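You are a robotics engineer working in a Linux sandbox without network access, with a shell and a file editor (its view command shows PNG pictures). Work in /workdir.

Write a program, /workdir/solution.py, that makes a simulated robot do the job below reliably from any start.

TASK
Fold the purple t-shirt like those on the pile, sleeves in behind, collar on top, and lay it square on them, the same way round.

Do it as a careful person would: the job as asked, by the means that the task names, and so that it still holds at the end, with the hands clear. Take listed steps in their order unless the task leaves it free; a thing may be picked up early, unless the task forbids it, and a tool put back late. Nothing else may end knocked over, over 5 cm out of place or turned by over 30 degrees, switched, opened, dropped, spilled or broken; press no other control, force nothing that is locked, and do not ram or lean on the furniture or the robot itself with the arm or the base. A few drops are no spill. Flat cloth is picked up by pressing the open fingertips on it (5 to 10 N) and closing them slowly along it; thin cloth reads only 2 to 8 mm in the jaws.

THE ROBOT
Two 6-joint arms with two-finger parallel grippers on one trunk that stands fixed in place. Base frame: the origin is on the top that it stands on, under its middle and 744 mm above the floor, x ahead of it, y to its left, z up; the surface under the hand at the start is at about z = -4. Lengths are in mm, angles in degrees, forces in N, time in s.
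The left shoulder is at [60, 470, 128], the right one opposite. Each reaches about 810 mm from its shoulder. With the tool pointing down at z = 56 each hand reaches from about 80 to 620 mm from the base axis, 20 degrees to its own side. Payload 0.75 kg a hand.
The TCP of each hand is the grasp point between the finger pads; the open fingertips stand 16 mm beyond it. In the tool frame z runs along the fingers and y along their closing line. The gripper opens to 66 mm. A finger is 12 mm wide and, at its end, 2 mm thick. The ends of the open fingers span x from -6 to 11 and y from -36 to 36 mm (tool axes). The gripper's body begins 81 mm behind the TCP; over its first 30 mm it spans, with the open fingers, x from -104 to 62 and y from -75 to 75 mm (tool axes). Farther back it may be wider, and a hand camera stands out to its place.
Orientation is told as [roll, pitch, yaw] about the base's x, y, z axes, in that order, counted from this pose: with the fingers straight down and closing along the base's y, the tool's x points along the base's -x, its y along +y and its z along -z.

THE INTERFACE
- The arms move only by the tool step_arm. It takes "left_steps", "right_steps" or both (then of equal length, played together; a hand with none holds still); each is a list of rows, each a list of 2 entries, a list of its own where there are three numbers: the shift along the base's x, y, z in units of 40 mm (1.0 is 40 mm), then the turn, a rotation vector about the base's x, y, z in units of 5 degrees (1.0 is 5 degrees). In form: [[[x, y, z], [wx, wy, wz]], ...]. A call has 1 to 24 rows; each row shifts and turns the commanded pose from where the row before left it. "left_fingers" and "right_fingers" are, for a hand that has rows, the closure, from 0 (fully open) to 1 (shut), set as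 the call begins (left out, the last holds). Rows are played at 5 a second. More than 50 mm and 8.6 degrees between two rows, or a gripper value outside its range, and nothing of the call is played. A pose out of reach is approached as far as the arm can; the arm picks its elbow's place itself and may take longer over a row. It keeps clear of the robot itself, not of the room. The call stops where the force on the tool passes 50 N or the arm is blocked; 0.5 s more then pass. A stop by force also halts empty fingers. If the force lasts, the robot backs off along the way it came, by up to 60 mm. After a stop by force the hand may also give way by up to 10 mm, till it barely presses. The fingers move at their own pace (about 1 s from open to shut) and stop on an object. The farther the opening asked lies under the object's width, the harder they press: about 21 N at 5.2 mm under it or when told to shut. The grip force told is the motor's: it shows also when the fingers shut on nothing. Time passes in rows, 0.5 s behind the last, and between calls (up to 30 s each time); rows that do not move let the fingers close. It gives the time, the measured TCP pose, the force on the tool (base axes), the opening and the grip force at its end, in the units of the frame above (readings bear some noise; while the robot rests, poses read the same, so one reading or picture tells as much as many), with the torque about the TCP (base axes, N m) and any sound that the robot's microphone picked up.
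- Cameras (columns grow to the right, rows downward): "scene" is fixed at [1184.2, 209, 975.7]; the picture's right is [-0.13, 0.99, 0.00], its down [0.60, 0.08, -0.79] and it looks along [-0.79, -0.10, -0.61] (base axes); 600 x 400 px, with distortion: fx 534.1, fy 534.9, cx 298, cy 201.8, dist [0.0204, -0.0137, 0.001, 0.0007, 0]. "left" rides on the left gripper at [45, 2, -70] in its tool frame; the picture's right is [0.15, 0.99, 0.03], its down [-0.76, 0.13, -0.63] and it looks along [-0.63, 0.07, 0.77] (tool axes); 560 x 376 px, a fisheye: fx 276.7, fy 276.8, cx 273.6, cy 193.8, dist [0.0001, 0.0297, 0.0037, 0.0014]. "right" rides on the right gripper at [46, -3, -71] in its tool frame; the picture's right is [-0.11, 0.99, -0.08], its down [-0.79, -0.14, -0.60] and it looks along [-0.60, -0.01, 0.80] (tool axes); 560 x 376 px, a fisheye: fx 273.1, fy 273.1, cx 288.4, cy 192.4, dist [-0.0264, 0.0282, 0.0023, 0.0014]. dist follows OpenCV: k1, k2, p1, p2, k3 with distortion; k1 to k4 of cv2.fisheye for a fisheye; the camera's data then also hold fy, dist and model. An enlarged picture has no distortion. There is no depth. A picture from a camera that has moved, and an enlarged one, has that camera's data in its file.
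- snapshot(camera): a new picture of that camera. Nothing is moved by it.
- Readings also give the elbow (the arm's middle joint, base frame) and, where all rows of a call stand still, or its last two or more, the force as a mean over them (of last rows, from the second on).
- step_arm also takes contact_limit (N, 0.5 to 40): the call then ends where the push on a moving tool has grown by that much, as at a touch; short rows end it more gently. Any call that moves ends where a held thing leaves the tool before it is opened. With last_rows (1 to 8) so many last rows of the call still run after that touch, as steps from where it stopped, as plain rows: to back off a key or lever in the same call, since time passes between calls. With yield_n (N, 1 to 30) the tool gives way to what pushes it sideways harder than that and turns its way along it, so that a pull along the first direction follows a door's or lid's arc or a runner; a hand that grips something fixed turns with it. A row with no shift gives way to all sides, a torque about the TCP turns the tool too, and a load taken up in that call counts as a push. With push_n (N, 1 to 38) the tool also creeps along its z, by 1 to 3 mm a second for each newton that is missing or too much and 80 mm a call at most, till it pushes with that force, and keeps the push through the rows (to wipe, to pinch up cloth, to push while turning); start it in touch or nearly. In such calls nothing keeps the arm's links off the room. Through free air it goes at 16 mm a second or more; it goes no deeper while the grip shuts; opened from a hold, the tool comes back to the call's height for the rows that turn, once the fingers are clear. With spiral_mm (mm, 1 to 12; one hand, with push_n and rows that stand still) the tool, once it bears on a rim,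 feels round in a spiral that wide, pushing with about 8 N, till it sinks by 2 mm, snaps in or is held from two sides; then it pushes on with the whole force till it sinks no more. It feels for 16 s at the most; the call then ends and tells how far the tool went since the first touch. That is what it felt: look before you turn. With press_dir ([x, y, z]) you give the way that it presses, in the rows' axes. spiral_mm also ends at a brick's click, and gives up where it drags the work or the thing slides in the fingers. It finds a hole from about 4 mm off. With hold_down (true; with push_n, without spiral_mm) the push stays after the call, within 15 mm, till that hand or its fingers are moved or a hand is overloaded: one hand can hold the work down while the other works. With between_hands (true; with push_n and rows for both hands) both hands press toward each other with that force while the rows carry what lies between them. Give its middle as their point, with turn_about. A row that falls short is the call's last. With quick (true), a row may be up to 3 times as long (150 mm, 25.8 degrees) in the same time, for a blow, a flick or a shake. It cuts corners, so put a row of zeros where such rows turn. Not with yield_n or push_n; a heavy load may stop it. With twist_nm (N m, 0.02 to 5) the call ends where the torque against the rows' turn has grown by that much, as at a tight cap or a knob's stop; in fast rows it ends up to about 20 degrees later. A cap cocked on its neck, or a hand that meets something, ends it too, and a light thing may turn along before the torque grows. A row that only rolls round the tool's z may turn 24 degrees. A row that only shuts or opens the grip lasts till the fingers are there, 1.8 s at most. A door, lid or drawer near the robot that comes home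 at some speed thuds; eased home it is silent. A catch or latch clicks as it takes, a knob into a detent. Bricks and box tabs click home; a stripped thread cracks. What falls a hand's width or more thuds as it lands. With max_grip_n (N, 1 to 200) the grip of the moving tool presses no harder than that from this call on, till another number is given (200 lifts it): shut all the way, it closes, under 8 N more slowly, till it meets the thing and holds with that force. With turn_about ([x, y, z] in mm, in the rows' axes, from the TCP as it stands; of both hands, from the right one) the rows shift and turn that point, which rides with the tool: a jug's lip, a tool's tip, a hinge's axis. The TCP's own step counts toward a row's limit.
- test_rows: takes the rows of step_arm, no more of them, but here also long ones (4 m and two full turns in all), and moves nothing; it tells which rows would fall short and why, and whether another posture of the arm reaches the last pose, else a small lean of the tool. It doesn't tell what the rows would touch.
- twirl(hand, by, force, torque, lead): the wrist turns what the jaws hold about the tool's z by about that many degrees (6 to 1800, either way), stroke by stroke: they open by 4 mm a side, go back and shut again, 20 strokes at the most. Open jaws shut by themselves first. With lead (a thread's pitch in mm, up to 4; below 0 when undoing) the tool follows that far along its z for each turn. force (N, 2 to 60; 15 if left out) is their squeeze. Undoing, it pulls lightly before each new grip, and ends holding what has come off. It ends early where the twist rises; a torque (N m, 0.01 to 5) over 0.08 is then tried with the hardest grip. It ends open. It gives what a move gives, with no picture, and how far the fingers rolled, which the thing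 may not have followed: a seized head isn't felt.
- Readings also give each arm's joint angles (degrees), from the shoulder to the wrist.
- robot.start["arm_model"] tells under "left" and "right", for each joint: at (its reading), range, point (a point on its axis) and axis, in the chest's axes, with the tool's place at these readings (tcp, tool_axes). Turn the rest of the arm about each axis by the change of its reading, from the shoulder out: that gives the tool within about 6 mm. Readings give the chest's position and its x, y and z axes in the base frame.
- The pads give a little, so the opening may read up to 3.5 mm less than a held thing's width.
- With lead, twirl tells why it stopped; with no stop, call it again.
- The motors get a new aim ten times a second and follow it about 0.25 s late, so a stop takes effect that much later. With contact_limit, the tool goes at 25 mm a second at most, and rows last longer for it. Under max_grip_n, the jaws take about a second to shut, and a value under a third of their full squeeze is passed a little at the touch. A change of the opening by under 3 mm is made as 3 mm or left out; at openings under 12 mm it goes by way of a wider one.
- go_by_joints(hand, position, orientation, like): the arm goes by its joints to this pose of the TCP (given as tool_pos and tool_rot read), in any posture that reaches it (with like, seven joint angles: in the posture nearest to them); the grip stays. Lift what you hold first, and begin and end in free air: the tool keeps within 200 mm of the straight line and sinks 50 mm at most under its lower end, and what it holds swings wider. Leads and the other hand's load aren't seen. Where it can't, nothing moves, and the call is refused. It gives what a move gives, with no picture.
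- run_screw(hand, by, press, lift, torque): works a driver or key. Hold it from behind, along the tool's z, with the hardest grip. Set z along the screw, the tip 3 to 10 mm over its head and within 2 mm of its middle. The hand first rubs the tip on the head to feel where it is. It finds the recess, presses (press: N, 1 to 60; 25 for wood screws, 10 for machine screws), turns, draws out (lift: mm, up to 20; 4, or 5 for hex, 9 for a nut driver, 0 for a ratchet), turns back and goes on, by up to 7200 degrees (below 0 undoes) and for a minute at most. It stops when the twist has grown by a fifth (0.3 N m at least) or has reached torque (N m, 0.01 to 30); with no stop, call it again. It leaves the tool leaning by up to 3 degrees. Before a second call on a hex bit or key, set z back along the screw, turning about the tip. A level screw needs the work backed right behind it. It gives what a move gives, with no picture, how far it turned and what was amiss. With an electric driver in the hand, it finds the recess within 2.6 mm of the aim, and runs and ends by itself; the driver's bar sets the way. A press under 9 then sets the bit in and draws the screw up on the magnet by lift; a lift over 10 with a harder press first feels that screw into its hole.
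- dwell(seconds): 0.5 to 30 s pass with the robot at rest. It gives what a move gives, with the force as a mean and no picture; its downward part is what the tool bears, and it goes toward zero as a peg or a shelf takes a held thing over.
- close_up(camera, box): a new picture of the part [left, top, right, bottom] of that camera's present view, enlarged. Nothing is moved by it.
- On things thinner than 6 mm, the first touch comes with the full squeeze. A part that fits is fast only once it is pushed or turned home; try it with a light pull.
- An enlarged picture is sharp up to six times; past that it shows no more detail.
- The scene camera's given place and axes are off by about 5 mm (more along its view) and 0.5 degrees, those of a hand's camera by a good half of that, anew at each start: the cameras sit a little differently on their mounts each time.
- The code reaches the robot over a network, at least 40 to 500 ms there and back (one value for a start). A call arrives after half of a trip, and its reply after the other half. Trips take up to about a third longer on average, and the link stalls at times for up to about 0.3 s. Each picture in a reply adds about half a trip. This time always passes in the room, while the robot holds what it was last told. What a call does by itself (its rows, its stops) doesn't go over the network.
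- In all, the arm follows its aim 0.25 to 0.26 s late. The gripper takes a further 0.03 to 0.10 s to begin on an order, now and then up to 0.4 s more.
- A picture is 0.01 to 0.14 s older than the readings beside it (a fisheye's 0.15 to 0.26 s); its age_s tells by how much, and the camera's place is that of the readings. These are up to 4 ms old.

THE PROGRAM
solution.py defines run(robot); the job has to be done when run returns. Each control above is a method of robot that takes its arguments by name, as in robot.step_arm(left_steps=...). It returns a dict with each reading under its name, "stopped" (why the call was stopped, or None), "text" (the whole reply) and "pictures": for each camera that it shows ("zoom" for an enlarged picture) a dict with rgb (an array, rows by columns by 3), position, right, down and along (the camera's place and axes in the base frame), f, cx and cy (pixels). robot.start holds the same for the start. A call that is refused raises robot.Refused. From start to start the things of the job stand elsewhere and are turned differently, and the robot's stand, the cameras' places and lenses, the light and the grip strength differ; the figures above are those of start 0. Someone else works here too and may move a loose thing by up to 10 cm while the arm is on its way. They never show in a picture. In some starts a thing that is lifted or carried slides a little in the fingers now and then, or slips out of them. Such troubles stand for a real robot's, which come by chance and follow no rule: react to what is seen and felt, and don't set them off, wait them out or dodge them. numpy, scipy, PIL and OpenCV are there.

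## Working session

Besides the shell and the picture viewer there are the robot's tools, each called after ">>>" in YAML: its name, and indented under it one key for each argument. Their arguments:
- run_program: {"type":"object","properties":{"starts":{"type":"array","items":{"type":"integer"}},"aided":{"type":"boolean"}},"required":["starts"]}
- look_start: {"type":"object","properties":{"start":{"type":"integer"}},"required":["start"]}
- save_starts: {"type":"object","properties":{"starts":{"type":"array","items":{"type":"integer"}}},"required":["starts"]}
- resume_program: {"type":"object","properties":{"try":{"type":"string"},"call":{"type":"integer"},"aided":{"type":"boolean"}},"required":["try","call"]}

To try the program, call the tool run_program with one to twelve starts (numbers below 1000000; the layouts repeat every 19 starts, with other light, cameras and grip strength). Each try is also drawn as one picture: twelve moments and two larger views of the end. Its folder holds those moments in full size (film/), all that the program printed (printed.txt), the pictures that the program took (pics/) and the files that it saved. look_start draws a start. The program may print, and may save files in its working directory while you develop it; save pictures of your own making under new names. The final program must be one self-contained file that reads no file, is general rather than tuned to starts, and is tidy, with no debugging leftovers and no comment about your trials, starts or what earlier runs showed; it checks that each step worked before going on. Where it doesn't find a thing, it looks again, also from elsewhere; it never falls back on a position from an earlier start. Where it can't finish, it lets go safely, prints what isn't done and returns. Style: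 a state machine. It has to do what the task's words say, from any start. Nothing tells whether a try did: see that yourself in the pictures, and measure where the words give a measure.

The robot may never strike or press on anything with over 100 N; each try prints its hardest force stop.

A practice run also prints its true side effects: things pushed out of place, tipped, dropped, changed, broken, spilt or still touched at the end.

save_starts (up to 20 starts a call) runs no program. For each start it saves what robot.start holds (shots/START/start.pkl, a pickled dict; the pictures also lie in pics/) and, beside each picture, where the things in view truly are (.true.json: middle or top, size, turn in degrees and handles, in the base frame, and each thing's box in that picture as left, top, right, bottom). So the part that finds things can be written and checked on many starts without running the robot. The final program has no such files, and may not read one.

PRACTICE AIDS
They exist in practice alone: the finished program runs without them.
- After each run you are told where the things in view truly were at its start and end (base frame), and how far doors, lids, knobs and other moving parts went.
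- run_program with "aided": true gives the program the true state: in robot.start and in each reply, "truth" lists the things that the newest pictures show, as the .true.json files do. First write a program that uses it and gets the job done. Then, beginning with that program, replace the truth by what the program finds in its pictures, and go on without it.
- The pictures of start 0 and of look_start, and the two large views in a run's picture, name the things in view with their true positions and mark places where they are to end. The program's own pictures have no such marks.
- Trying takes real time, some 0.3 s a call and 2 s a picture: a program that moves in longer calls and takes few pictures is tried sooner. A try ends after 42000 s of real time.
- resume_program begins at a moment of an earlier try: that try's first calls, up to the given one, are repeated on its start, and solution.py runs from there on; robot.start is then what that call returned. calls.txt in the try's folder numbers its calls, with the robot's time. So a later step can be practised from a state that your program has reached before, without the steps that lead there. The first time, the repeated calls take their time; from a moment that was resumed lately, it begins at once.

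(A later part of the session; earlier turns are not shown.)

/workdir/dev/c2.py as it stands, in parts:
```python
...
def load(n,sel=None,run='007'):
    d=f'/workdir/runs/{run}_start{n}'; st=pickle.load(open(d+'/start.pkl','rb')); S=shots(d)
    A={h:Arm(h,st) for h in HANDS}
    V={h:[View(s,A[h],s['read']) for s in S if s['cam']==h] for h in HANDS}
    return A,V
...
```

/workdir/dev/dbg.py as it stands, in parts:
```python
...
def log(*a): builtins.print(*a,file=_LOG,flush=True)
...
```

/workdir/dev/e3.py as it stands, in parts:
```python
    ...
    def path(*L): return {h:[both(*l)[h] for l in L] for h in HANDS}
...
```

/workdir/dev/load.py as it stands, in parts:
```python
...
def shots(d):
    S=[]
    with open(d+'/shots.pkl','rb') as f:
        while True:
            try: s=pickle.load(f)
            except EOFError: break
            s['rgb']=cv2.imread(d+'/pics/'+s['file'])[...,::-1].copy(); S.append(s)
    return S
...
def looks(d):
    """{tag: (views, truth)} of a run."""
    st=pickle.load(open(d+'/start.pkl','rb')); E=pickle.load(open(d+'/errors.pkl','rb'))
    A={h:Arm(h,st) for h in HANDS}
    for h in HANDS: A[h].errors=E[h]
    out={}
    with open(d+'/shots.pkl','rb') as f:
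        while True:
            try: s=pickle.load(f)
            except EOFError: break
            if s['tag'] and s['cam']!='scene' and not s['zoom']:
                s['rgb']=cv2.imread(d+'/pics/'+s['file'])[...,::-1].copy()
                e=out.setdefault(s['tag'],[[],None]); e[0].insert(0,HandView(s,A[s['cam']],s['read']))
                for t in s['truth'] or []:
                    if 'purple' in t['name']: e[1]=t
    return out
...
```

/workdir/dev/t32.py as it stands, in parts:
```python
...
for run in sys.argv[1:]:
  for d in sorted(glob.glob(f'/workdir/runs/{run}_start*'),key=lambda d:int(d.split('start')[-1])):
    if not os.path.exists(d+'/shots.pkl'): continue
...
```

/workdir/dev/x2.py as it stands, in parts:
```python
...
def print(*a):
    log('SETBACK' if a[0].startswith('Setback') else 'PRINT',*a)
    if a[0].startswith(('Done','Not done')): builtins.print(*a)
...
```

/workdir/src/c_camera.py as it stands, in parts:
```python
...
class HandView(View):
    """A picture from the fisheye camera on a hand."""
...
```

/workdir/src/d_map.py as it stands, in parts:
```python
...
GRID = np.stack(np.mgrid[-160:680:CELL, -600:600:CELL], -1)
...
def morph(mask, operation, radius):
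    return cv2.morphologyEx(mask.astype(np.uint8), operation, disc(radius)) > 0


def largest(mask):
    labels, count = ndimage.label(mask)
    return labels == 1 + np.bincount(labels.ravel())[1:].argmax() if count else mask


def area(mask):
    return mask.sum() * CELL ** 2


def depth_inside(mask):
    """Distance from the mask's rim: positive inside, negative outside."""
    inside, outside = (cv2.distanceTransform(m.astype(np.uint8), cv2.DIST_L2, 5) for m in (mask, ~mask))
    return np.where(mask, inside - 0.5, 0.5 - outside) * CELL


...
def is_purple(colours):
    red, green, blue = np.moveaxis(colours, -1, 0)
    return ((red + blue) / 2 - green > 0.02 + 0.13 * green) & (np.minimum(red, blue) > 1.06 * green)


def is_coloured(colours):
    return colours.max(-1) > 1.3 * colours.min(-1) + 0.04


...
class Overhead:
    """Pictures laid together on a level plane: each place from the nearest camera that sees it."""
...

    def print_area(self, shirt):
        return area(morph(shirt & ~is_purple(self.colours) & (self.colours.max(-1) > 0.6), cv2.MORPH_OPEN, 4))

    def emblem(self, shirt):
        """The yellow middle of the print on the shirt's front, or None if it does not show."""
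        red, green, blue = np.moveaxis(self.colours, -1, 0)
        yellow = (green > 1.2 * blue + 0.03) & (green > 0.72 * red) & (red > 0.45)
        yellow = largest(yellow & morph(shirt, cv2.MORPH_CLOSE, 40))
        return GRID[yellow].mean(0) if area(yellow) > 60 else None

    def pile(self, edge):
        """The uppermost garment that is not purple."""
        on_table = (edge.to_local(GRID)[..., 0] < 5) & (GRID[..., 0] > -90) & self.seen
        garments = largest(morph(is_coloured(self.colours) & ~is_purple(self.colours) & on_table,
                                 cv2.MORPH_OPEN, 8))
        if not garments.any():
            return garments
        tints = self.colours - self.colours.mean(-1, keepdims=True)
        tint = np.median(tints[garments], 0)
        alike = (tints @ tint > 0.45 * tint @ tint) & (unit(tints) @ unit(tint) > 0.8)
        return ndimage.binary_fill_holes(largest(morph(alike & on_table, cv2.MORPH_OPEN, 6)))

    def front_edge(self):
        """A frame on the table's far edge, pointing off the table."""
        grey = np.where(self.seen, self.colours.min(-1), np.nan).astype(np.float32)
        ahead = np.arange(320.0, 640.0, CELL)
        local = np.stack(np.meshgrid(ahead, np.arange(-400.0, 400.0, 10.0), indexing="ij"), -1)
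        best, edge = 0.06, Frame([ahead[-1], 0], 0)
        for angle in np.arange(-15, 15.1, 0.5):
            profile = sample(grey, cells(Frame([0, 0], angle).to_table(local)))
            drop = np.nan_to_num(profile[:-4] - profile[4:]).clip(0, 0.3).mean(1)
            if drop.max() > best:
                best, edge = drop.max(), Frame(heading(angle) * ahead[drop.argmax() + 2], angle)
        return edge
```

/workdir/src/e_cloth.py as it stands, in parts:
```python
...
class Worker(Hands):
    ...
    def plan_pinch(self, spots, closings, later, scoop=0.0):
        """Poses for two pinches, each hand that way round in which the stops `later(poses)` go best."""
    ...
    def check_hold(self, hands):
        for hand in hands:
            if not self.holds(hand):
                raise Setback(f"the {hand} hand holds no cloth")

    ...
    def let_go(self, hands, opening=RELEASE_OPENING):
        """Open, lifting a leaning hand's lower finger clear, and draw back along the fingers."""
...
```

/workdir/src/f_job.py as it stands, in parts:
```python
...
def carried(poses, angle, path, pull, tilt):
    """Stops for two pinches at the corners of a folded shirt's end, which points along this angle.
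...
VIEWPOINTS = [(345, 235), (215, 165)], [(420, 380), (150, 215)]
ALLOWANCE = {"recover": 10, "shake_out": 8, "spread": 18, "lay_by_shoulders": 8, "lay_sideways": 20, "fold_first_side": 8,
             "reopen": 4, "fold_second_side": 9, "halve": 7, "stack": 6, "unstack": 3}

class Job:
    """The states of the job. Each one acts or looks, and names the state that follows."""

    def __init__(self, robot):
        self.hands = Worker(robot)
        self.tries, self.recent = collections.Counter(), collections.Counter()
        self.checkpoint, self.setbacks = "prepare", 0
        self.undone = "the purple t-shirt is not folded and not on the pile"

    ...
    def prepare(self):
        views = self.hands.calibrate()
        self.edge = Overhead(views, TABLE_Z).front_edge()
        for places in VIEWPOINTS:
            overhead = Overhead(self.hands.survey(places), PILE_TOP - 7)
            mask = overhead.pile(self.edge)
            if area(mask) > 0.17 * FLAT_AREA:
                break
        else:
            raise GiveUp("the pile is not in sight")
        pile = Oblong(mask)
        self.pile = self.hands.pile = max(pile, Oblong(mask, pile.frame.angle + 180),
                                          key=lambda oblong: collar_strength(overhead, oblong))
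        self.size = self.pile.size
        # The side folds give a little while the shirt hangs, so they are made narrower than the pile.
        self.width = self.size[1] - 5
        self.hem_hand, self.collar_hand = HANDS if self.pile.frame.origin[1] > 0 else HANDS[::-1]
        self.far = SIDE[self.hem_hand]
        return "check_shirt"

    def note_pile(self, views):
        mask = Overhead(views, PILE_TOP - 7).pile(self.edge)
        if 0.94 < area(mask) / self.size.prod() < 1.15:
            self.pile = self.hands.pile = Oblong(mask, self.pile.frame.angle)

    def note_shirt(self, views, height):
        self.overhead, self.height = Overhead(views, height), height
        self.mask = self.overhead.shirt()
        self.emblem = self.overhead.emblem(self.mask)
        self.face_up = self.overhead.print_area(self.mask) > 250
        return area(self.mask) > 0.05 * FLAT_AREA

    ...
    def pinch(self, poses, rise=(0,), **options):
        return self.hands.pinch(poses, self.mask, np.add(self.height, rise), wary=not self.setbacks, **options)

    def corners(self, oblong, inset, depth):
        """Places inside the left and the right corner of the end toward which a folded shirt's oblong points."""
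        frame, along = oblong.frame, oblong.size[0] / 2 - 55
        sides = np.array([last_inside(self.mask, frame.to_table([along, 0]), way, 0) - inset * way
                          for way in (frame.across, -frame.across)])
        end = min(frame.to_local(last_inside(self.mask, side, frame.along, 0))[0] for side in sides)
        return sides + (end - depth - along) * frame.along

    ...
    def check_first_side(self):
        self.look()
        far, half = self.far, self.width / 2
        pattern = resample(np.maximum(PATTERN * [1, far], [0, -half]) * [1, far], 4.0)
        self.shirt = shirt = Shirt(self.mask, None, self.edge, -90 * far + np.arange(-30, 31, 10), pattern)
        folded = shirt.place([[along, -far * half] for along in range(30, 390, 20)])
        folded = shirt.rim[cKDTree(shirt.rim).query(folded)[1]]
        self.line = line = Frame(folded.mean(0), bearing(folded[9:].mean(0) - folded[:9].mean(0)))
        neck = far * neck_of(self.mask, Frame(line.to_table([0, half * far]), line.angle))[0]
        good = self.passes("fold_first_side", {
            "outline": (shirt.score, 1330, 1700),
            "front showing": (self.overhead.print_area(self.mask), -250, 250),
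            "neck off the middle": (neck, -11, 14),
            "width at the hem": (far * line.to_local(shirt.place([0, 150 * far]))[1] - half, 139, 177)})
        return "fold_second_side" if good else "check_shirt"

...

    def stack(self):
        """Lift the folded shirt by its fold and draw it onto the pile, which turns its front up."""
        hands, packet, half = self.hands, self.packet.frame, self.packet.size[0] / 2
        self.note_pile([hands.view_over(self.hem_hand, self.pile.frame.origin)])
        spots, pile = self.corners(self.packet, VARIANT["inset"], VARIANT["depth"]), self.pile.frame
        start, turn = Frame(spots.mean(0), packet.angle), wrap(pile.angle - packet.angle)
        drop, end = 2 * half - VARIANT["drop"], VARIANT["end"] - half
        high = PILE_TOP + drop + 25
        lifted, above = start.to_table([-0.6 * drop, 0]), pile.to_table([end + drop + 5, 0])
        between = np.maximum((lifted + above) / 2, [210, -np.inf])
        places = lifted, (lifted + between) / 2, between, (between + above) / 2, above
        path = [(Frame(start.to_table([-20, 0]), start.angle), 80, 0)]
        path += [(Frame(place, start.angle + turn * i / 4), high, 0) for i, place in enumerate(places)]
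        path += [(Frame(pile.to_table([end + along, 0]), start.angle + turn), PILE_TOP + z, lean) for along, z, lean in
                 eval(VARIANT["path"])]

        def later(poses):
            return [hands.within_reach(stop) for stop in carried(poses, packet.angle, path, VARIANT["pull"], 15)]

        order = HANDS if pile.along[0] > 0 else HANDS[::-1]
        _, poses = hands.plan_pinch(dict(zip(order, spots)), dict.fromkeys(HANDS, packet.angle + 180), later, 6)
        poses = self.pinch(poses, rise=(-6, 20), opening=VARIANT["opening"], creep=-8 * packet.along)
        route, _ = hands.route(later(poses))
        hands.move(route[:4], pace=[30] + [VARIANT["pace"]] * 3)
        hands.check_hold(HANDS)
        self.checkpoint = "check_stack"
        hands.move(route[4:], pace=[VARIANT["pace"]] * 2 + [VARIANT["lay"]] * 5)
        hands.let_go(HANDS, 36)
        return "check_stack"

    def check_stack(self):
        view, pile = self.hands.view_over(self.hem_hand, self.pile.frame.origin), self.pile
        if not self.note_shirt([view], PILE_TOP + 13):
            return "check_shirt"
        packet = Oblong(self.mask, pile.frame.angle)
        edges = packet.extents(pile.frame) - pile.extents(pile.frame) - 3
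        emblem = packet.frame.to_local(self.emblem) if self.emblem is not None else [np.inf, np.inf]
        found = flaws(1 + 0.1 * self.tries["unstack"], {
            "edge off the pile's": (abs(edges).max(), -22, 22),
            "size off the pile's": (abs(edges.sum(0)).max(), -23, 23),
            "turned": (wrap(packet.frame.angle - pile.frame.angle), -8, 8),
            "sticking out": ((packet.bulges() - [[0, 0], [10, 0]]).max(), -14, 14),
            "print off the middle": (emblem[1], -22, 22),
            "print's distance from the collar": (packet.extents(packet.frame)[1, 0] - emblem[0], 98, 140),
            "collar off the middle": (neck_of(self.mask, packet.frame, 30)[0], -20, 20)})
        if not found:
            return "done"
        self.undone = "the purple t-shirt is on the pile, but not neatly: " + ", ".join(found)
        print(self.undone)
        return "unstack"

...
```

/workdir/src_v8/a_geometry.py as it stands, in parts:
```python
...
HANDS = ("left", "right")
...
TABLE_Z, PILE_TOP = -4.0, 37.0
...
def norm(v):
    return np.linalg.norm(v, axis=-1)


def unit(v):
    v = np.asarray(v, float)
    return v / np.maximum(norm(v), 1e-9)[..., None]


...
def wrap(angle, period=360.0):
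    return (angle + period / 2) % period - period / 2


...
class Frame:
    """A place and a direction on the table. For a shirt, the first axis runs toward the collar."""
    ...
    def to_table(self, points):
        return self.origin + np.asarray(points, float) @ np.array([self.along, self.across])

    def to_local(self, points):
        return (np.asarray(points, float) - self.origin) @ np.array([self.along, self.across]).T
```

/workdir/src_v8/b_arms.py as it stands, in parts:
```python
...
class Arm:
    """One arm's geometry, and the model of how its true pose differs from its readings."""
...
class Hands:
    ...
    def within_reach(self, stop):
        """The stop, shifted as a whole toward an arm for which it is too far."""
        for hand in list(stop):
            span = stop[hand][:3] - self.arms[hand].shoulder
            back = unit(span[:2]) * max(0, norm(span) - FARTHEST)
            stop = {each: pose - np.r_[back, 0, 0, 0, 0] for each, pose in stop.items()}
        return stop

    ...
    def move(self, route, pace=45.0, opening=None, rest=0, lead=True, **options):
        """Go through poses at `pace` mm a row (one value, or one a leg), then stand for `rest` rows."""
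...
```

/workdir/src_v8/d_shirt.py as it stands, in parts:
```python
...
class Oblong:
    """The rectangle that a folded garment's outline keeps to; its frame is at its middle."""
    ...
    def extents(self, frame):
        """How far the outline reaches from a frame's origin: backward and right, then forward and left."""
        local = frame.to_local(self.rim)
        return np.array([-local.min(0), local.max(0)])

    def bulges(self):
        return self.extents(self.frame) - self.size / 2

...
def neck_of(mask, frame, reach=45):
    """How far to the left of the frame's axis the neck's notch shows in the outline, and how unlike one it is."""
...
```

View /workdir/m.png

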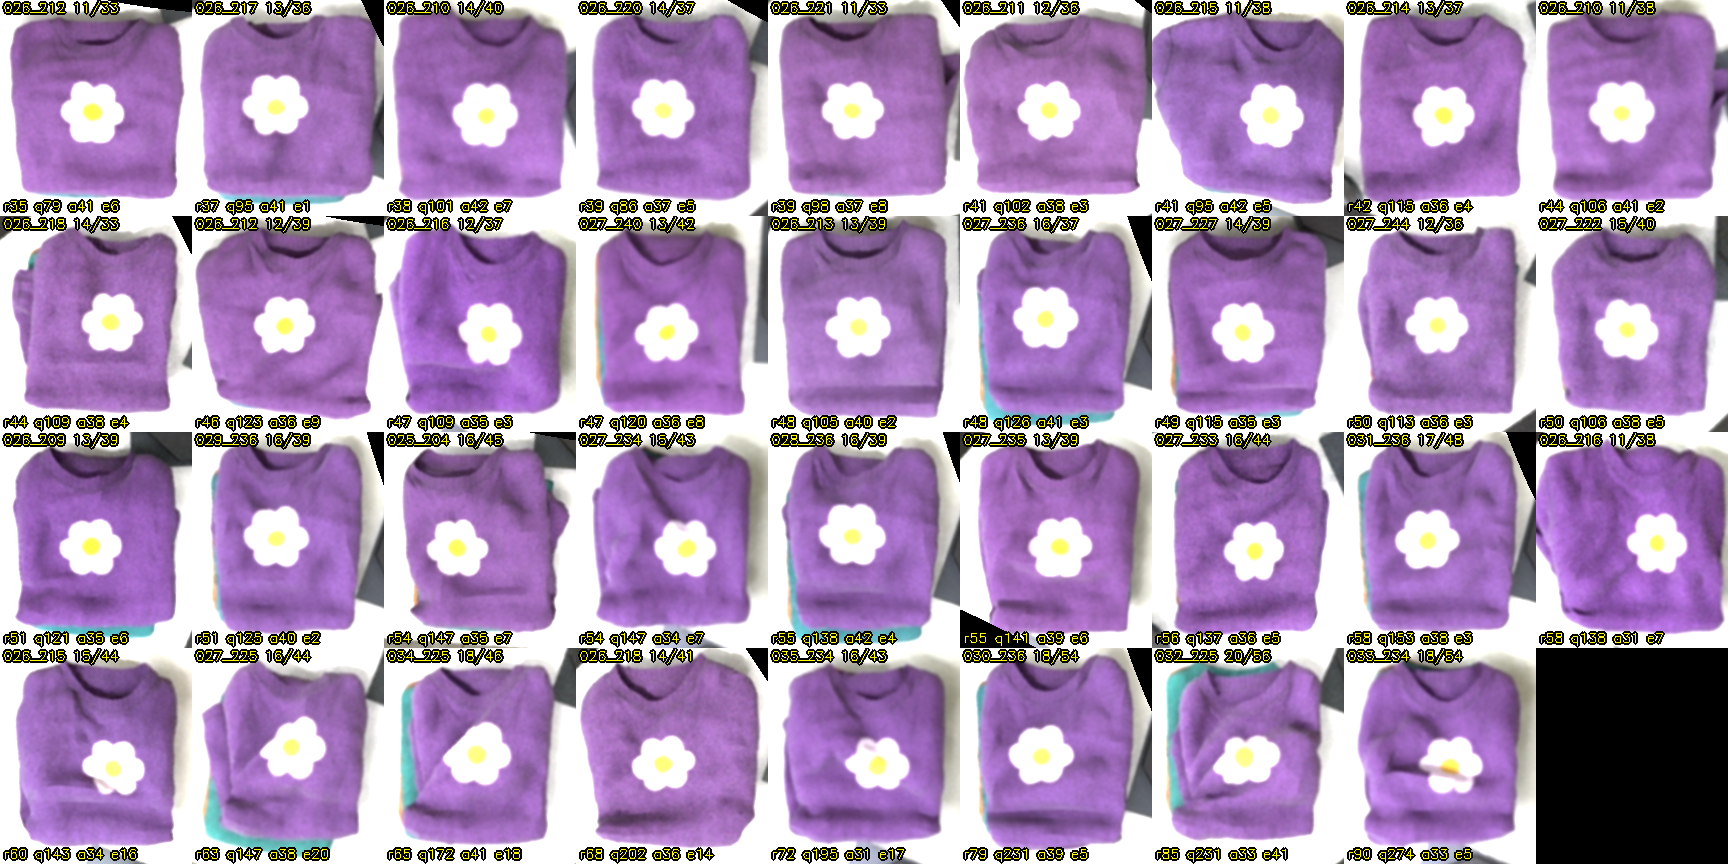

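```bash
cd /workdir/dev; cat > t33.py <<'E'
from load import *
for d in sorted(glob.glob('/workdir/runs/0[12]*_start*')):
    if not os.path.exists(d+'/shots.pkl'): continue
    last=None
    with open(d+'/shots.pkl','rb') as f:
        while True:
            try: s=pickle.load(f)
            except EOFError: break
            P=[t for t in s.get('truth') or [] if 'folded' in t['name'] and t['centre'][2]>15]
            if not P: continue
            p=np.array(P[0]['centre'][:2])
            if last is not None and norm(p-last)>4: print(d.split('/')[-1],s['n'],s['who'][:50],p-last)
            last=p
E
python t33.py; grep -l "no longer lies" ../runs/*/log.txt | head; grep -h SETBACK ../runs/02[0-7]*/log.txt | cut -c1-110 | sort | uniq -c | sort -rn | head -20
```

```text
013_start18 123 <lambda><stack<_run_code [-3. 21.]
013_start18 126 <lambda><stack<_run_code [-10.   8.]
013_start20 146 <lambda><fold_second_side<_run_code [-1. -5.]
013_start3 88 <lambda><fold_second_side<_run_code [-5. -1.]
013_start6 167 <lambda><stack<_run_code [11.  1.]
015_start13 152 scene<halve<_run_code [-4. -2.]
015_start18 135 zoom<<lambda><stack [-15. -15.]
015_start6 149 zoom<<lambda><stack [-3. 38.]
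016_start15 137 zoom<<lambda><stack [ -6. -14.]
016_start18 142 zoom<<lambda><stack [-17.   9.]
016_start18 146 zoom<<lambda><stack [-5. -7.]
016_start6 161 zoom<<lambda><stack [-6. 25.]
019_start0 132 view<check_stack<_run_code [-17.  -5.]
019_start18 134 zoom<<lambda><transfer<stack [ 8. -7.]
019_start3 128 zoom<<lambda><transfer<stack [ 4. -3.]
019_start3 138 view<check_stack<_run_code [ 13. -15.]
019_start6 143 zoom<<lambda><transfer<stack [28. 13.]
020_start191 192 view<view_over<check_stack<step<step [-25.  15.]
020_start198 206 view<view_over<check_stack<step<step [22.  9.]
026_start209 243 view<view_over<check_stack<step<step [17. -5.]
026_start217 179 view<view_over<check_stack<step<step [14.  2.]
027_start225 183 view<view_over<check_stack<step<step [27. -5.]
027_start236 185 view<view_over<check_stack<step<step [21.  6.]
027_start240 169 scene<collar_slide<halve<step<step [4. 9.]
027_start240 200 view<view_over<check_stack<step<step [11. -1.]
028_start236 32 zoom<_film<stack<step<step [12.  3.]
028_start236 34 zoom<_film<stack<step<step [14.  4.]
029_start236 35 zoom<_film<stack<step<step [6. 2.]
      5 SETBACK Setback in spread: the right hand holds no cloth
      1 SETBACK Setback in stack: the left hand holds no cloth
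      1 SETBACK Setback in spread: a pose was out of reach
      1 SETBACK Setback in recover: stopped in row 1 (right hand): the force on the tool passed its limit at 61 N (the
      1 SETBACK Setback in recover: a pose was out of reach
      1 SETBACK Setback in fold_first_side: a pose was out of reach
      1 SETBACK Setback in check_stack: stopped in row 11 (right hand): the arm was blocked; the commanded pose is now
```

```bash
cd /workdir; cp -r src src_v9; python - <<'E'
import re
p='src/d_map.py'; s=open(p).read()
old=s[s.index('    def print_area'):s.index('    def emblem')]
s=s.replace(old,'''    def printed(self, shirt):
        return morph(shirt & ~is_purple(self.colours) & (self.colours.max(-1) > 0.6), cv2.MORPH_OPEN, 4)

    def creases(self, shirt, neck):
        """How unevenly the plain cloth away from the neck is shaded, in thousandths."""
        plain = ((depth_inside(shirt) > 16) & (norm(GRID - neck) > 80)
                 & ~morph(self.printed(shirt), cv2.MORPH_DILATE, 8))
        shade = np.log(self.colours.sum(-1) + 0.02) * plain
        fine, coarse = (ndimage.gaussian_filter(shade, blur)[plain] / ndimage.gaussian_filter(1.0 * plain, blur)[plain]
                        for blur in (1, 5))
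        return 1000 * np.std(fine - coarse) if plain.any() else np.inf

''')
old=s[s.index('    def pile(self'):s.index('    def front_edge')]
s=s.replace(old,'''    def tints(self, edge):
        """The colours on the table, less their grey."""
        on_table = (edge.to_local(GRID)[..., 0] < 5) & (GRID[..., 0] > -90) & self.seen
        return (self.colours - self.colours.mean(-1, keepdims=True)) * on_table[..., None]

    def pile_tint(self, edge):
        """The tint of the uppermost garment that is not purple; none if there is no such garment."""
        tints = self.tints(edge)
        garments = is_coloured(self.colours) & ~is_purple(self.colours) & tints.any(-1)
        garments = largest(morph(garments, cv2.MORPH_OPEN, 8))
        return np.median(tints[garments], 0) if garments.any() else np.zeros(3)

    def pile(self, edge, tint):
        tints = self.tints(edge)
        alike = (tints @ tint > 0.45 * tint @ tint) & (unit(tints) @ unit(tint) > 0.8)
        return ndimage.binary_fill_holes(largest(morph(alike, cv2.MORPH_OPEN, 4)))

''')
open(p,'w').write(s)
p='src/f_job.py'; s=open(p).read()
s=s.replace('''            mask = overhead.pile(self.edge)
''','''            self.tint = overhead.pile_tint(self.edge)
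            mask = overhead.pile(self.edge, self.tint)
''')
s=s.replace("Overhead(views, PILE_TOP - 7).pile(self.edge)","Overhead(views, PILE_TOP - 7).pile(self.edge, self.tint)")
s=s.replace("self.overhead.print_area(self.mask) > 250","area(self.overhead.printed(self.mask)) > 250")
s=s.replace('''            "front showing": (self.overhead.print_area(self.mask), -250, 250),
''','''            "front showing": (self.face_up, 0, 0),
''')
old=s[s.index('ALLOWANCE ='):s.index('class Job')]
s=s.replace(old,'''ALLOWANCE = {"recover": 14, "shake_out": 10, "spread": 26, "lay_by_shoulders": 12, "lay_sideways": 36,
             "fold_first_side": 13, "reopen": 6, "fold_second_side": 13, "halve": 9, "stack": 8, "unstack": 3}


''')
old=s[s.index('    def stack(self)'):s.index('        if not found:\n            return "done"')]
s=s.replace(old,'''    def stack(self):
        """Lift the folded shirt by its fold and draw it onto the pile, which turns its front up."""
        hands, packet, half = self.hands, self.packet.frame, self.packet.size[0] / 2
        self.note_pile([hands.view_over(self.hem_hand, self.pile.frame.origin)])
        spots, pile = self.corners(self.packet, 20, 17), self.pile.frame
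        start, turn = Frame(spots.mean(0), packet.angle), wrap(pile.angle - packet.angle)
        drop, end = 2 * half - 15, 24 - half
        lifted, above = start.to_table([-0.6 * drop, 0]), pile.to_table([end + drop + 5, 0])
        between = np.maximum((lifted + above) / 2, [210, -np.inf])
        places = lifted, (lifted + between) / 2, between, (between + above) / 2, above
        landing = [(drop, drop - 2, 0), (0.63 * drop, 0.71 * drop, 15), (0.32 * drop, 0.42 * drop, 30),
                   (19, 44, 35), (0, 25, 35)]
        path = [(Frame(start.to_table([-20, 0]), start.angle), 80, 0)]
        path += [(Frame(place, start.angle + turn * i / 4), PILE_TOP + drop + 25, 0) for i, place in enumerate(places)]
        path += [(Frame(pile.to_table([end + along, 0]), start.angle + turn), PILE_TOP + z, lean)
                 for along, z, lean in landing]

        def later(poses):
            return [hands.within_reach(stop) for stop in carried(poses, packet.angle, path, 2, 15)]

        order = HANDS if pile.along[0] > 0 else HANDS[::-1]
        _, poses = hands.plan_pinch(dict(zip(order, spots)), dict.fromkeys(HANDS, packet.angle + 180), later, 6)
        poses = self.pinch(poses, rise=(-6, 20), opening=42, creep=-8 * packet.along)
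        route, _ = hands.route(later(poses))
        hands.move(route[:4], pace=30)
        hands.check_hold(HANDS)
        self.checkpoint = "check_stack"
        hands.move(route[4:], pace=[30] * 2 + [18] * len(landing))
        hands.let_go(HANDS, 36)
        return "check_stack"

    def check_stack(self):
        pile = self.pile.frame
        views = [self.hands.view_over(self.hem_hand, pile.origin)]
        if not self.note_shirt(views, PILE_TOP + 13):
            return "check_shirt"
        packet = Oblong(self.mask, pile.angle)
        # Where the pile shows beyond its former outline, it has slid that far.
        showing = pile.to_local(GRID[Overhead(views, PILE_TOP - 7).pile(self.edge, self.tint)])
        slid = ([-showing.min(0, initial=0), showing.max(0, initial=0)] - self.pile.extents(pile)).clip(0)
        edges = packet.extents(pile) - (self.pile.extents(pile) + slid - slid[::-1]) - 3
        emblem = packet.frame.to_local(self.emblem) if self.emblem is not None else [np.inf, np.inf]
        neck = packet.frame.to_table([packet.size[0] / 2 + 10, 0])
        found = flaws(1 + 0.1 * self.tries["unstack"], {
            "edge off the pile's": (abs(edges).max(), -22, 22),
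            "size off the pile's": (abs(edges.sum(0)).max(), -23, 23),
            "turned": (wrap(packet.frame.angle - pile.angle), -8, 8),
            "sticking out": ((packet.bulges() - [[0, 0], [10, 0]]).max(), -14, 14),
            "creases": (self.overhead.creases(self.mask, neck), -52, 52),
            "print off the middle": (emblem[1], -22, 22),
            "print's distance from the collar": (packet.extents(packet.frame)[1, 0] - emblem[0], 98, 140),
            "collar off the middle": (neck_of(self.mask, packet.frame, 30)[0], -20, 20)})
''')
open(p,'w').write(s)
E
cd dev; cat > t34.py <<'E'
"""t34.py RUNS: replay check_stack"""
from load import *
out=[]
def flaws(l,m): out.append(m); return []
for run in sys.argv[1:]:
  for d in sorted(glob.glob(f'/workdir/runs/{run}_start*'),key=lambda d:int(d.split('start')[-1])):
    if not os.path.exists(d+'/shots.pkl'): continue
    S=[]
    with open(d+'/shots.pkl','rb') as f:
        while True:
            try: S.append(pickle.load(f))
            except EOFError: break
    st=pickle.load(open(d+'/start.pkl','rb')); E=pickle.load(open(d+'/errors.pkl','rb'))
    def V(s):
        s['rgb']=cv2.imread(d+'/pics/'+s['file'])[...,::-1].copy(); A=Arm(s['cam'],st); A.errors=E[s['cam']]; return HandView(s,A,s['read'])
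    top=lambda s:max((t for t in s['truth'] if 'folded' in t['name']),key=lambda t:t['centre'][2]); pre=None
    for s in S:
        if s['cam']=='scene' or s['tag'] or 'view_over' not in s['who']: continue
        if 'check_stack' not in s['who']: pre=s; continue
        J=Job.__new__(Job); J.edge=Frame([600,0],0); O=Overhead([V(pre)],PILE_TOP-7); J.tint=O.pile_tint(J.edge); J.pile=Oblong(O.pile(J.edge,J.tint),top(pre)['yaw']+90)
        class H:
            def view_over(*a): return V(s)
        J.hands=H(); J.hem_hand='left'; J.tries=collections.Counter(); J.check_stack(); m=out[-1]; P=top(s); T=[t for t in s['truth'] if 'purple' in t['name']][0]
        print('%3.0f'%m['creases'][0],d.split('/')[-1],' '.join('%s=%.0f'%(k.split()[0][:4],v[0]) for k,v in m.items()),'h %d/%d'%(T['centre'][2]-P['centre'][2]-11,T['top_z']-P['centre'][2]-11),'drag %.0f'%norm(np.subtract(P['centre'],top(pre)['centre'])),J.pile.size.round(),J.pile.extents(J.pile.frame).sum(0).round())
E
python t34.py 025 026 027 028 029 030 031 032 033 034 035 | sort -n
```

```text
the purple t-shirt is on the pile, but not neatly: sticking out (18), print off the middle (29)Traceback (most recent call last):
  File "/workdir/dev/t34.py", line 23, in <module>
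    J.hands=H(); J.hem_hand='left'; J.tries=collections.Counter(); J.check_stack(); m=out[-1]; P=top(s); T=[t for t in s['truth'] if 'purple' in t['name']][0]
                                                                                      ~~~^^^^
IndexError: list index out of range
```

```bash
cd /workdir/dev; sed -i 's/^for run in sys.argv\[1:\]:/import load; load.flaws=flaws\nfor run in sys.argv[1:]:/' t34.py; python t34.py 025 026 027 028 029 030 031 032 033 034 035 | sort -n
```

```text
 32 026_start212 edge=22 size=29 turn=-1 stic=6 crea=32 prin=5 prin=116 coll=3 h 11/33 drag 0 [208. 174.] [217. 179.]
 34 026_start217 edge=22 size=33 turn=2 stic=4 crea=34 prin=16 prin=113 coll=12 h 13/36 drag 14 [209. 175.] [218. 180.]
 36 026_start210 edge=28 size=32 turn=2 stic=6 crea=36 prin=-7 prin=131 coll=-3 h 14/40 drag 0 [209. 174.] [218. 179.]
 36 026_start221 edge=30 size=41 turn=-0 stic=18 crea=36 prin=15 prin=119 coll=24 h 11/33 drag 0 [206. 172.] [215. 177.]
 37 026_start220 edge=12 size=19 turn=3 stic=6 crea=37 prin=12 prin=119 coll=-6 h 14/37 drag 0 [205. 170.] [213. 176.]
 38 026_start215 edge=45 size=61 turn=-1 stic=12 crea=38 prin=-28 prin=129 coll=-30 h 11/38 drag 0 [206. 172.] [214. 177.]
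 39 026_start211 edge=23 size=42 turn=0 stic=8 crea=39 prin=9 prin=117 coll=15 h 12/36 drag 0 [207. 174.] [217. 179.]
 39 026_start214 edge=17 size=22 turn=4 stic=6 crea=39 prin=-4 prin=128 coll=0 h 13/37 drag 0 [207. 173.] [216. 178.]
 41 026_start210 edge=33 size=47 turn=2 stic=23 crea=41 prin=14 prin=125 coll=9 h 11/38 drag 0 [208. 174.] [218. 179.]
 41 026_start218 edge=12 size=18 turn=1 stic=13 crea=41 prin=-18 prin=116 coll=-21 h 14/33 drag 0 [207. 173.] [215. 179.]
 43 026_start212 edge=25 size=45 turn=1 stic=10 crea=43 prin=4 prin=120 coll=-15 h 12/39 drag 0 [208. 174.] [217. 179.]
 44 026_start216 edge=19 size=34 turn=-1 stic=14 crea=44 prin=-11 prin=135 coll=-9 h 12/37 drag 0 [208. 174.] [217. 179.]
 44 027_start236 edge=30 size=6 turn=-0 stic=10 crea=44 prin=14 prin=112 coll=3 h 16/37 drag 22 [209. 175.] [218. 180.]
 44 027_start240 edge=7 size=6 turn=2 stic=7 crea=44 prin=7 prin=126 coll=3 h 13/42 drag 11 [206. 171.] [215. 176.]
 45 026_start213 edge=20 size=32 turn=-8 stic=6 crea=45 prin=7 prin=129 coll=3 h 13/39 drag 0 [207. 174.] [217. 179.]
 46 027_start222 edge=13 size=20 turn=4 stic=12 crea=46 prin=6 prin=124 coll=-15 h 15/40 drag 0 [208. 174.] [217. 178.]
 46 027_start227 edge=16 size=10 turn=2 stic=5 crea=46 prin=7 prin=130 coll=3 h 14/39 drag 2 [210. 174.] [219. 179.]
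 46 027_start244 edge=17 size=19 turn=5 stic=12 crea=46 prin=3 prin=119 coll=0 h 12/36 drag 0 [207. 174.] [216. 179.]
 47 026_start209 edge=20 size=28 turn=6 stic=7 crea=47 prin=6 prin=120 coll=-3 h 13/39 drag 18 [206. 173.] [216. 179.]
 48 029_start236 edge=7 size=13 turn=2 stic=9 crea=48 prin=15 prin=119 coll=3 h 16/39 drag 6 [209. 175.] [217. 180.]
 51 025_start204 edge=13 size=20 turn=0 stic=18 crea=51 prin=29 prin=123 coll=12 h 16/45 drag 0 [207. 172.] [216. 179.]
 52 027_start233 edge=18 size=16 turn=-1 stic=9 crea=52 prin=-8 prin=136 coll=-3 h 16/44 drag 0 [208. 174.] [218. 180.]
 52 027_start234 edge=14 size=18 turn=3 stic=5 crea=52 prin=-17 prin=127 coll=-6 h 15/43 drag 0 [205. 172.] [213. 176.]
 52 027_start235 edge=13 size=17 turn=-0 stic=7 crea=52 prin=-5 prin=131 coll=3 h 13/39 drag 0 [208. 175.] [216. 179.]
 52 028_start236 edge=31 size=7 turn=1 stic=13 crea=52 prin=15 prin=112 coll=3 h 16/39 drag 28 [208. 175.] [217. 180.]
 54 026_start216 edge=36 size=66 turn=-9 stic=21 crea=54 prin=-31 prin=126 coll=-15 h 11/38 drag 0 [208. 174.] [216. 179.]
 55 031_start236 edge=16 size=9 turn=-2 stic=4 crea=55 prin=16 prin=122 coll=0 h 17/48 drag 1 [209. 175.] [217. 180.]
 57 026_start215 edge=11 size=16 turn=-1 stic=5 crea=57 prin=-21 prin=132 coll=-6 h 15/44 drag 0 [206. 172.] [215. 177.]
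 59 027_start225 edge=34 size=18 turn=-0 stic=15 crea=59 prin=-4 prin=105 coll=-12 h 16/44 drag 27 [208. 174.] [216. 179.]
 61 034_start225 edge=15 size=8 turn=-2 stic=14 crea=61 prin=5 prin=109 coll=-6 h 18/46 drag 12 [208. 174.] [216. 179.]
 64 026_start218 edge=18 size=36 turn=-5 stic=11 crea=64 prin=12 prin=135 coll=15 h 14/41 drag 0 [207. 174.] [215. 178.]
 68 035_start234 edge=10 size=17 turn=1 stic=2 crea=68 prin=-16 prin=125 coll=-3 h 16/43 drag 0 [205. 171.] [213. 176.]
 75 030_start236 edge=14 size=16 turn=-1 stic=5 crea=75 prin=19 prin=124 coll=-3 h 18/54 drag 1 [208. 175.] [217. 180.]
 80 032_start225 edge=18 size=2 turn=2 stic=9 crea=80 prin=5 prin=116 coll=0 h 20/56 drag 8 [208. 174.] [216. 179.]
 85 033_start234 edge=18 size=17 turn=2 stic=9 crea=85 prin=-13 prin=127 coll=0 h 18/54 drag 0 [205. 172.] [213. 176.]
```

```bash
cd /workdir; sed -i 's/neck), -52, 52)/neck), -56, 56)/' src/f_job.py; cat > dev/e20.py <<'E'
VARIANT={}
WALL=11000
def variant(n): return dict(most=9)
E
cat dev/dry.sh dev/dry.py
```

```text
cd /workdir/dev; (python dry.py $1 0 1 2 3 4 5 6 7 8 9 > /tmp/d1.txt 2>&1 &  python dry.py $1 10 11 12 13 14 15 16 17 18 > /tmp/d2.txt 2>&1; wait); cat /tmp/d1.txt /tmp/d2.txt | sed 's/array//g; s/\.,//g; s/  */ /g' | cut -c1-200
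"""Kinematic dry run over all layouts with a scripted cloth."""
import sys,json,glob,pickle,time,inspect
exec(''.join(open(f).read() for f in sorted(glob.glob('/workdir/src/*.py'))))
np.set_printoptions(suppress=True,precision=0,linewidth=200)
exec(open('/workdir/dev/'+sys.argv[1]+'.py').read())
class Fake:
    class Refused(Exception): pass
    def __init__(s,st): s.start=st; s.r={k:v for k,v in st.items() if k!='pictures'}; s.r['stopped']=None; s.r['text']=''; s.t=0
    def dwell(s,seconds): return dict(s.r)
    def step_arm(s,**k):
        for h in HANDS:
            if h+'_steps' not in k: continue
            rows=np.array(k[h+'_steps']); lim=3 if k.get('quick') else 1
            assert len(rows)<=24 and norm(rows[:,0]).max()*40<=50*lim and norm(rows[:,1]).max()*5<=8.6*lim,(norm(rows[:,0]).max()*40,norm(rows[:,1]).max()*5)
            Rm=Rotation.from_euler('xyz',s.r[h+'_tool_rot'],degrees=True)
            for r in rows: Rm=Rotation.from_rotvec(r[1]*5,degrees=True)*Rm
            s.r[h+'_tool_rot']=Rm.as_euler('xyz',degrees=True); s.r[h+'_tool_pos']=s.r[h+'_tool_pos']+rows[:,0].sum(0)*40
            s.r[h+'_wrist_force']=[0,0,9]; s.r[h+'_grasp_force']=17
            if h+'_fingers' in k: s.r[h+'_finger_gap']=max(3.5,66*(1-k[h+'_fingers']))
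        s.t+=.2*len(rows)+.65
        return dict(s.r)
def poly(P):
    m=np.zeros(GRID.shape[:2],np.uint8); cv2.fillPoly(m,[cells(P).round().astype(np.int32)],1); return m>0
def rect(F,l,w): return poly(F.to_table(np.array([[-1,-1],[1,-1],[1,1],[-1,1]])*[l/2,w/2]))
EDGE={2:410,8:385,12:380,14:415,17:430,1:640,5:640,6:520,7:640}
PILE={8:([123,239],107)}
for n in map(int,sys.argv[2:] or range(19)):
    st=pickle.load(open(f'/workdir/shots/{n}/start.pkl','rb')); T=[t for f in glob.glob(f'/workdir/shots/{n}/pics/*.true.json') for t in json.load(open(f))['things']]
    piles=sorted([t for t in T if t['name']=='folded t-shirt'],key=lambda t:-t['centre'][2])
    c,yaw=(piles[0]['centre'],piles[0]['yaw']) if piles else PILE[n]
    R=Fake(st); J=Job(R); H=J.hands; VARIANT.update(variant(n)); J.peek=lambda *a:0; H.scene=lambda:0; slide_of=lambda v,m,a,r,h,reach,e=np.zeros(2):e; J.height=0; H.view=lambda h:None
    J.edge=Frame([EDGE.get(n,480),0],0); F=Frame(c,yaw+90); J.pile=Oblong(rect(Frame(F.to_table([-6,0]),F.angle),208,173),F.angle); J.size=J.pile.size; J.width=J.size[1]-5; H.pile=J.pile
    J.hem_hand,J.collar_hand=HANDS if c[1]>0 else HANDS[::-1]; J.far=SIDE[J.hem_hand]; out=[]; J.note_pile=lambda v:0; J.overhead=type('O',(),{'print_area':lambda s,m:0})()
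    def mv(route,f=H.move,**k):
        last={h:H.pose(h) for h in route[0]}; tr=[]
        for p in route:
            tr+=[max(round(float(H.trouble({h:last[h]+a*(p[h]-last[h]) for h in p}))) for a in(.33,.66)),round(float(H.trouble(p)))]; last=p
        who='<'.join(x.function for x in inspect.stack(0)[1:5] if x.function not in('go','shift','<module>'))
        if max(tr)>5 and 'set_fingers' not in who: out.append('   %s %s %s'%(who,tr,route[int(np.argmax(tr))//2]))
        return f(route,**k)
    H.move=mv
    J.look=lambda height=0:H.survey(VIEWPOINTS[0]); J.look(); t0=time.process_time()
    exec(open('/workdir/dev/dry_seq.py').read())
    print(n,'t=%.0f cpu %.0f'%(R.t,time.process_time()-t0),*out,sep='\n' if out else ' ')
```

```bash
cd /workdir/dev; sed -i 's/H.view=lambda h:None/H.view=lambda h,low=False:None; J.face_up=False/' dry.py; time sh dry.sh e20; cd ..; cat src/*.py dev/dbg.py dev/x2.py dev/e20.py > solution.py
```

```text
[135. -80.] 0.0 [-80. 0.] 0 t=191 cpu 6
[135. 110.] 0.0 [-80. -0.] 1
t=190 cpu 7
 pinch<<lambda><pinch<stack [4, 11, 9, 4] {'left': ([283 -67 71 -10 9 5.]), 'right': ([150 -67 71 -0 24 6.])}
[ 85. -100.] 0.0 [-80. -0.] 2 t=192 cpu 7
[ 135. -130.] -5.0 [-80. -0.] 3
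t=193 cpu 6
 pinch<<lambda><pinch<halve [5, 8, 6, 1] {'left': ([ 167 57 71 -185 0 0.]), 'right': ([296 45 71 -5 -12 1.])}
[ 135. -120.] 0.0 [-80. -0.] 4 t=190 cpu 7
[135. 120.] 0.0 [-80. -0.] 5
t=192 cpu 7
 pinch<<lambda><pinch<stack [0, 10, 8, 3] {'left': ([283 -31 71 10 -17 3.]), 'right': ([150 -31 71 -0 12 6.])}
[135. 80.] 0.0 [-80. 0.] 6
t=192 cpu 7
 pinch<<lambda><pinch<halve [4, 8, 5, 0] {'left': ([ 150 -110 71 -180 8 -0.]), 'right': ([ 281 -110 71 -0 -4 0.])}
 pinch<<lambda><pinch<stack [0, 11, 9, 4] {'left': ([283 -75 71 -10 13 4.]), 'right': ([150 -75 71 -0 28 6.])}
[135. 80.] 0.0 [-80. 1.] 7
t=191 cpu 7
 pinch<<lambda><pinch<halve [4, 7, 5, 0] {'left': ([ 150 -110 71 -180 8 -0.]), 'right': ([ 281 -110 71 -0 -4 0.])}
 pinch<<lambda><pinch<stack [2, 7, 5, 1] {'left': ([ 283 -75 71 -140 -25 -13.]), 'right': ([150 -75 71 -0 16 6.])}
[ 75. -120.] -5.0 [-80. -0.] 8 t=194 cpu 7
[ 145. -130.] 0.0 [-80. 0.] 9 t=193 cpu 7
[ 125. -130.] -5.0 [-80. -0.] 10 t=193 cpu 7
[135. -80.] 0.0 [-80. -0.] 11 t=192 cpu 7
[ 75. -110.] -5.0 [-80. -0.] 12 t=192 cpu 7
[ 135. -100.] 0.0 [-80. -0.] 13 t=191 cpu 7
[ 95. -80.] 0.0 [-80. -0.] 14
t=191 cpu 7
 pinch<<lambda><pinch<halve [2, 6, 4, 0] {'left': ([240 110 71 -0 -8 0.]), 'right': ([109 110 71 180 4 -0.])}
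[135. -80.] 0.0 [-80. -0.] 15 t=191 cpu 7
[135. -80.] 0.0 [-80. -0.] 16 t=192 cpu 7
[ 105. -100.] 0.0 [-80. -0.] 17 t=191 cpu 7
[ 145. -130.] -5.0 [-80. 0.] 18
t=193 cpu 6
 pinch<<lambda><pinch<halve [4, 8, 5, 1] {'left': ([ 177 57 71 -185 4 -0.]), 'right': ([306 45 71 -5 -8 1.])}
real	1m9.421s
user	2m5.121s
sys	0m4.652s
```

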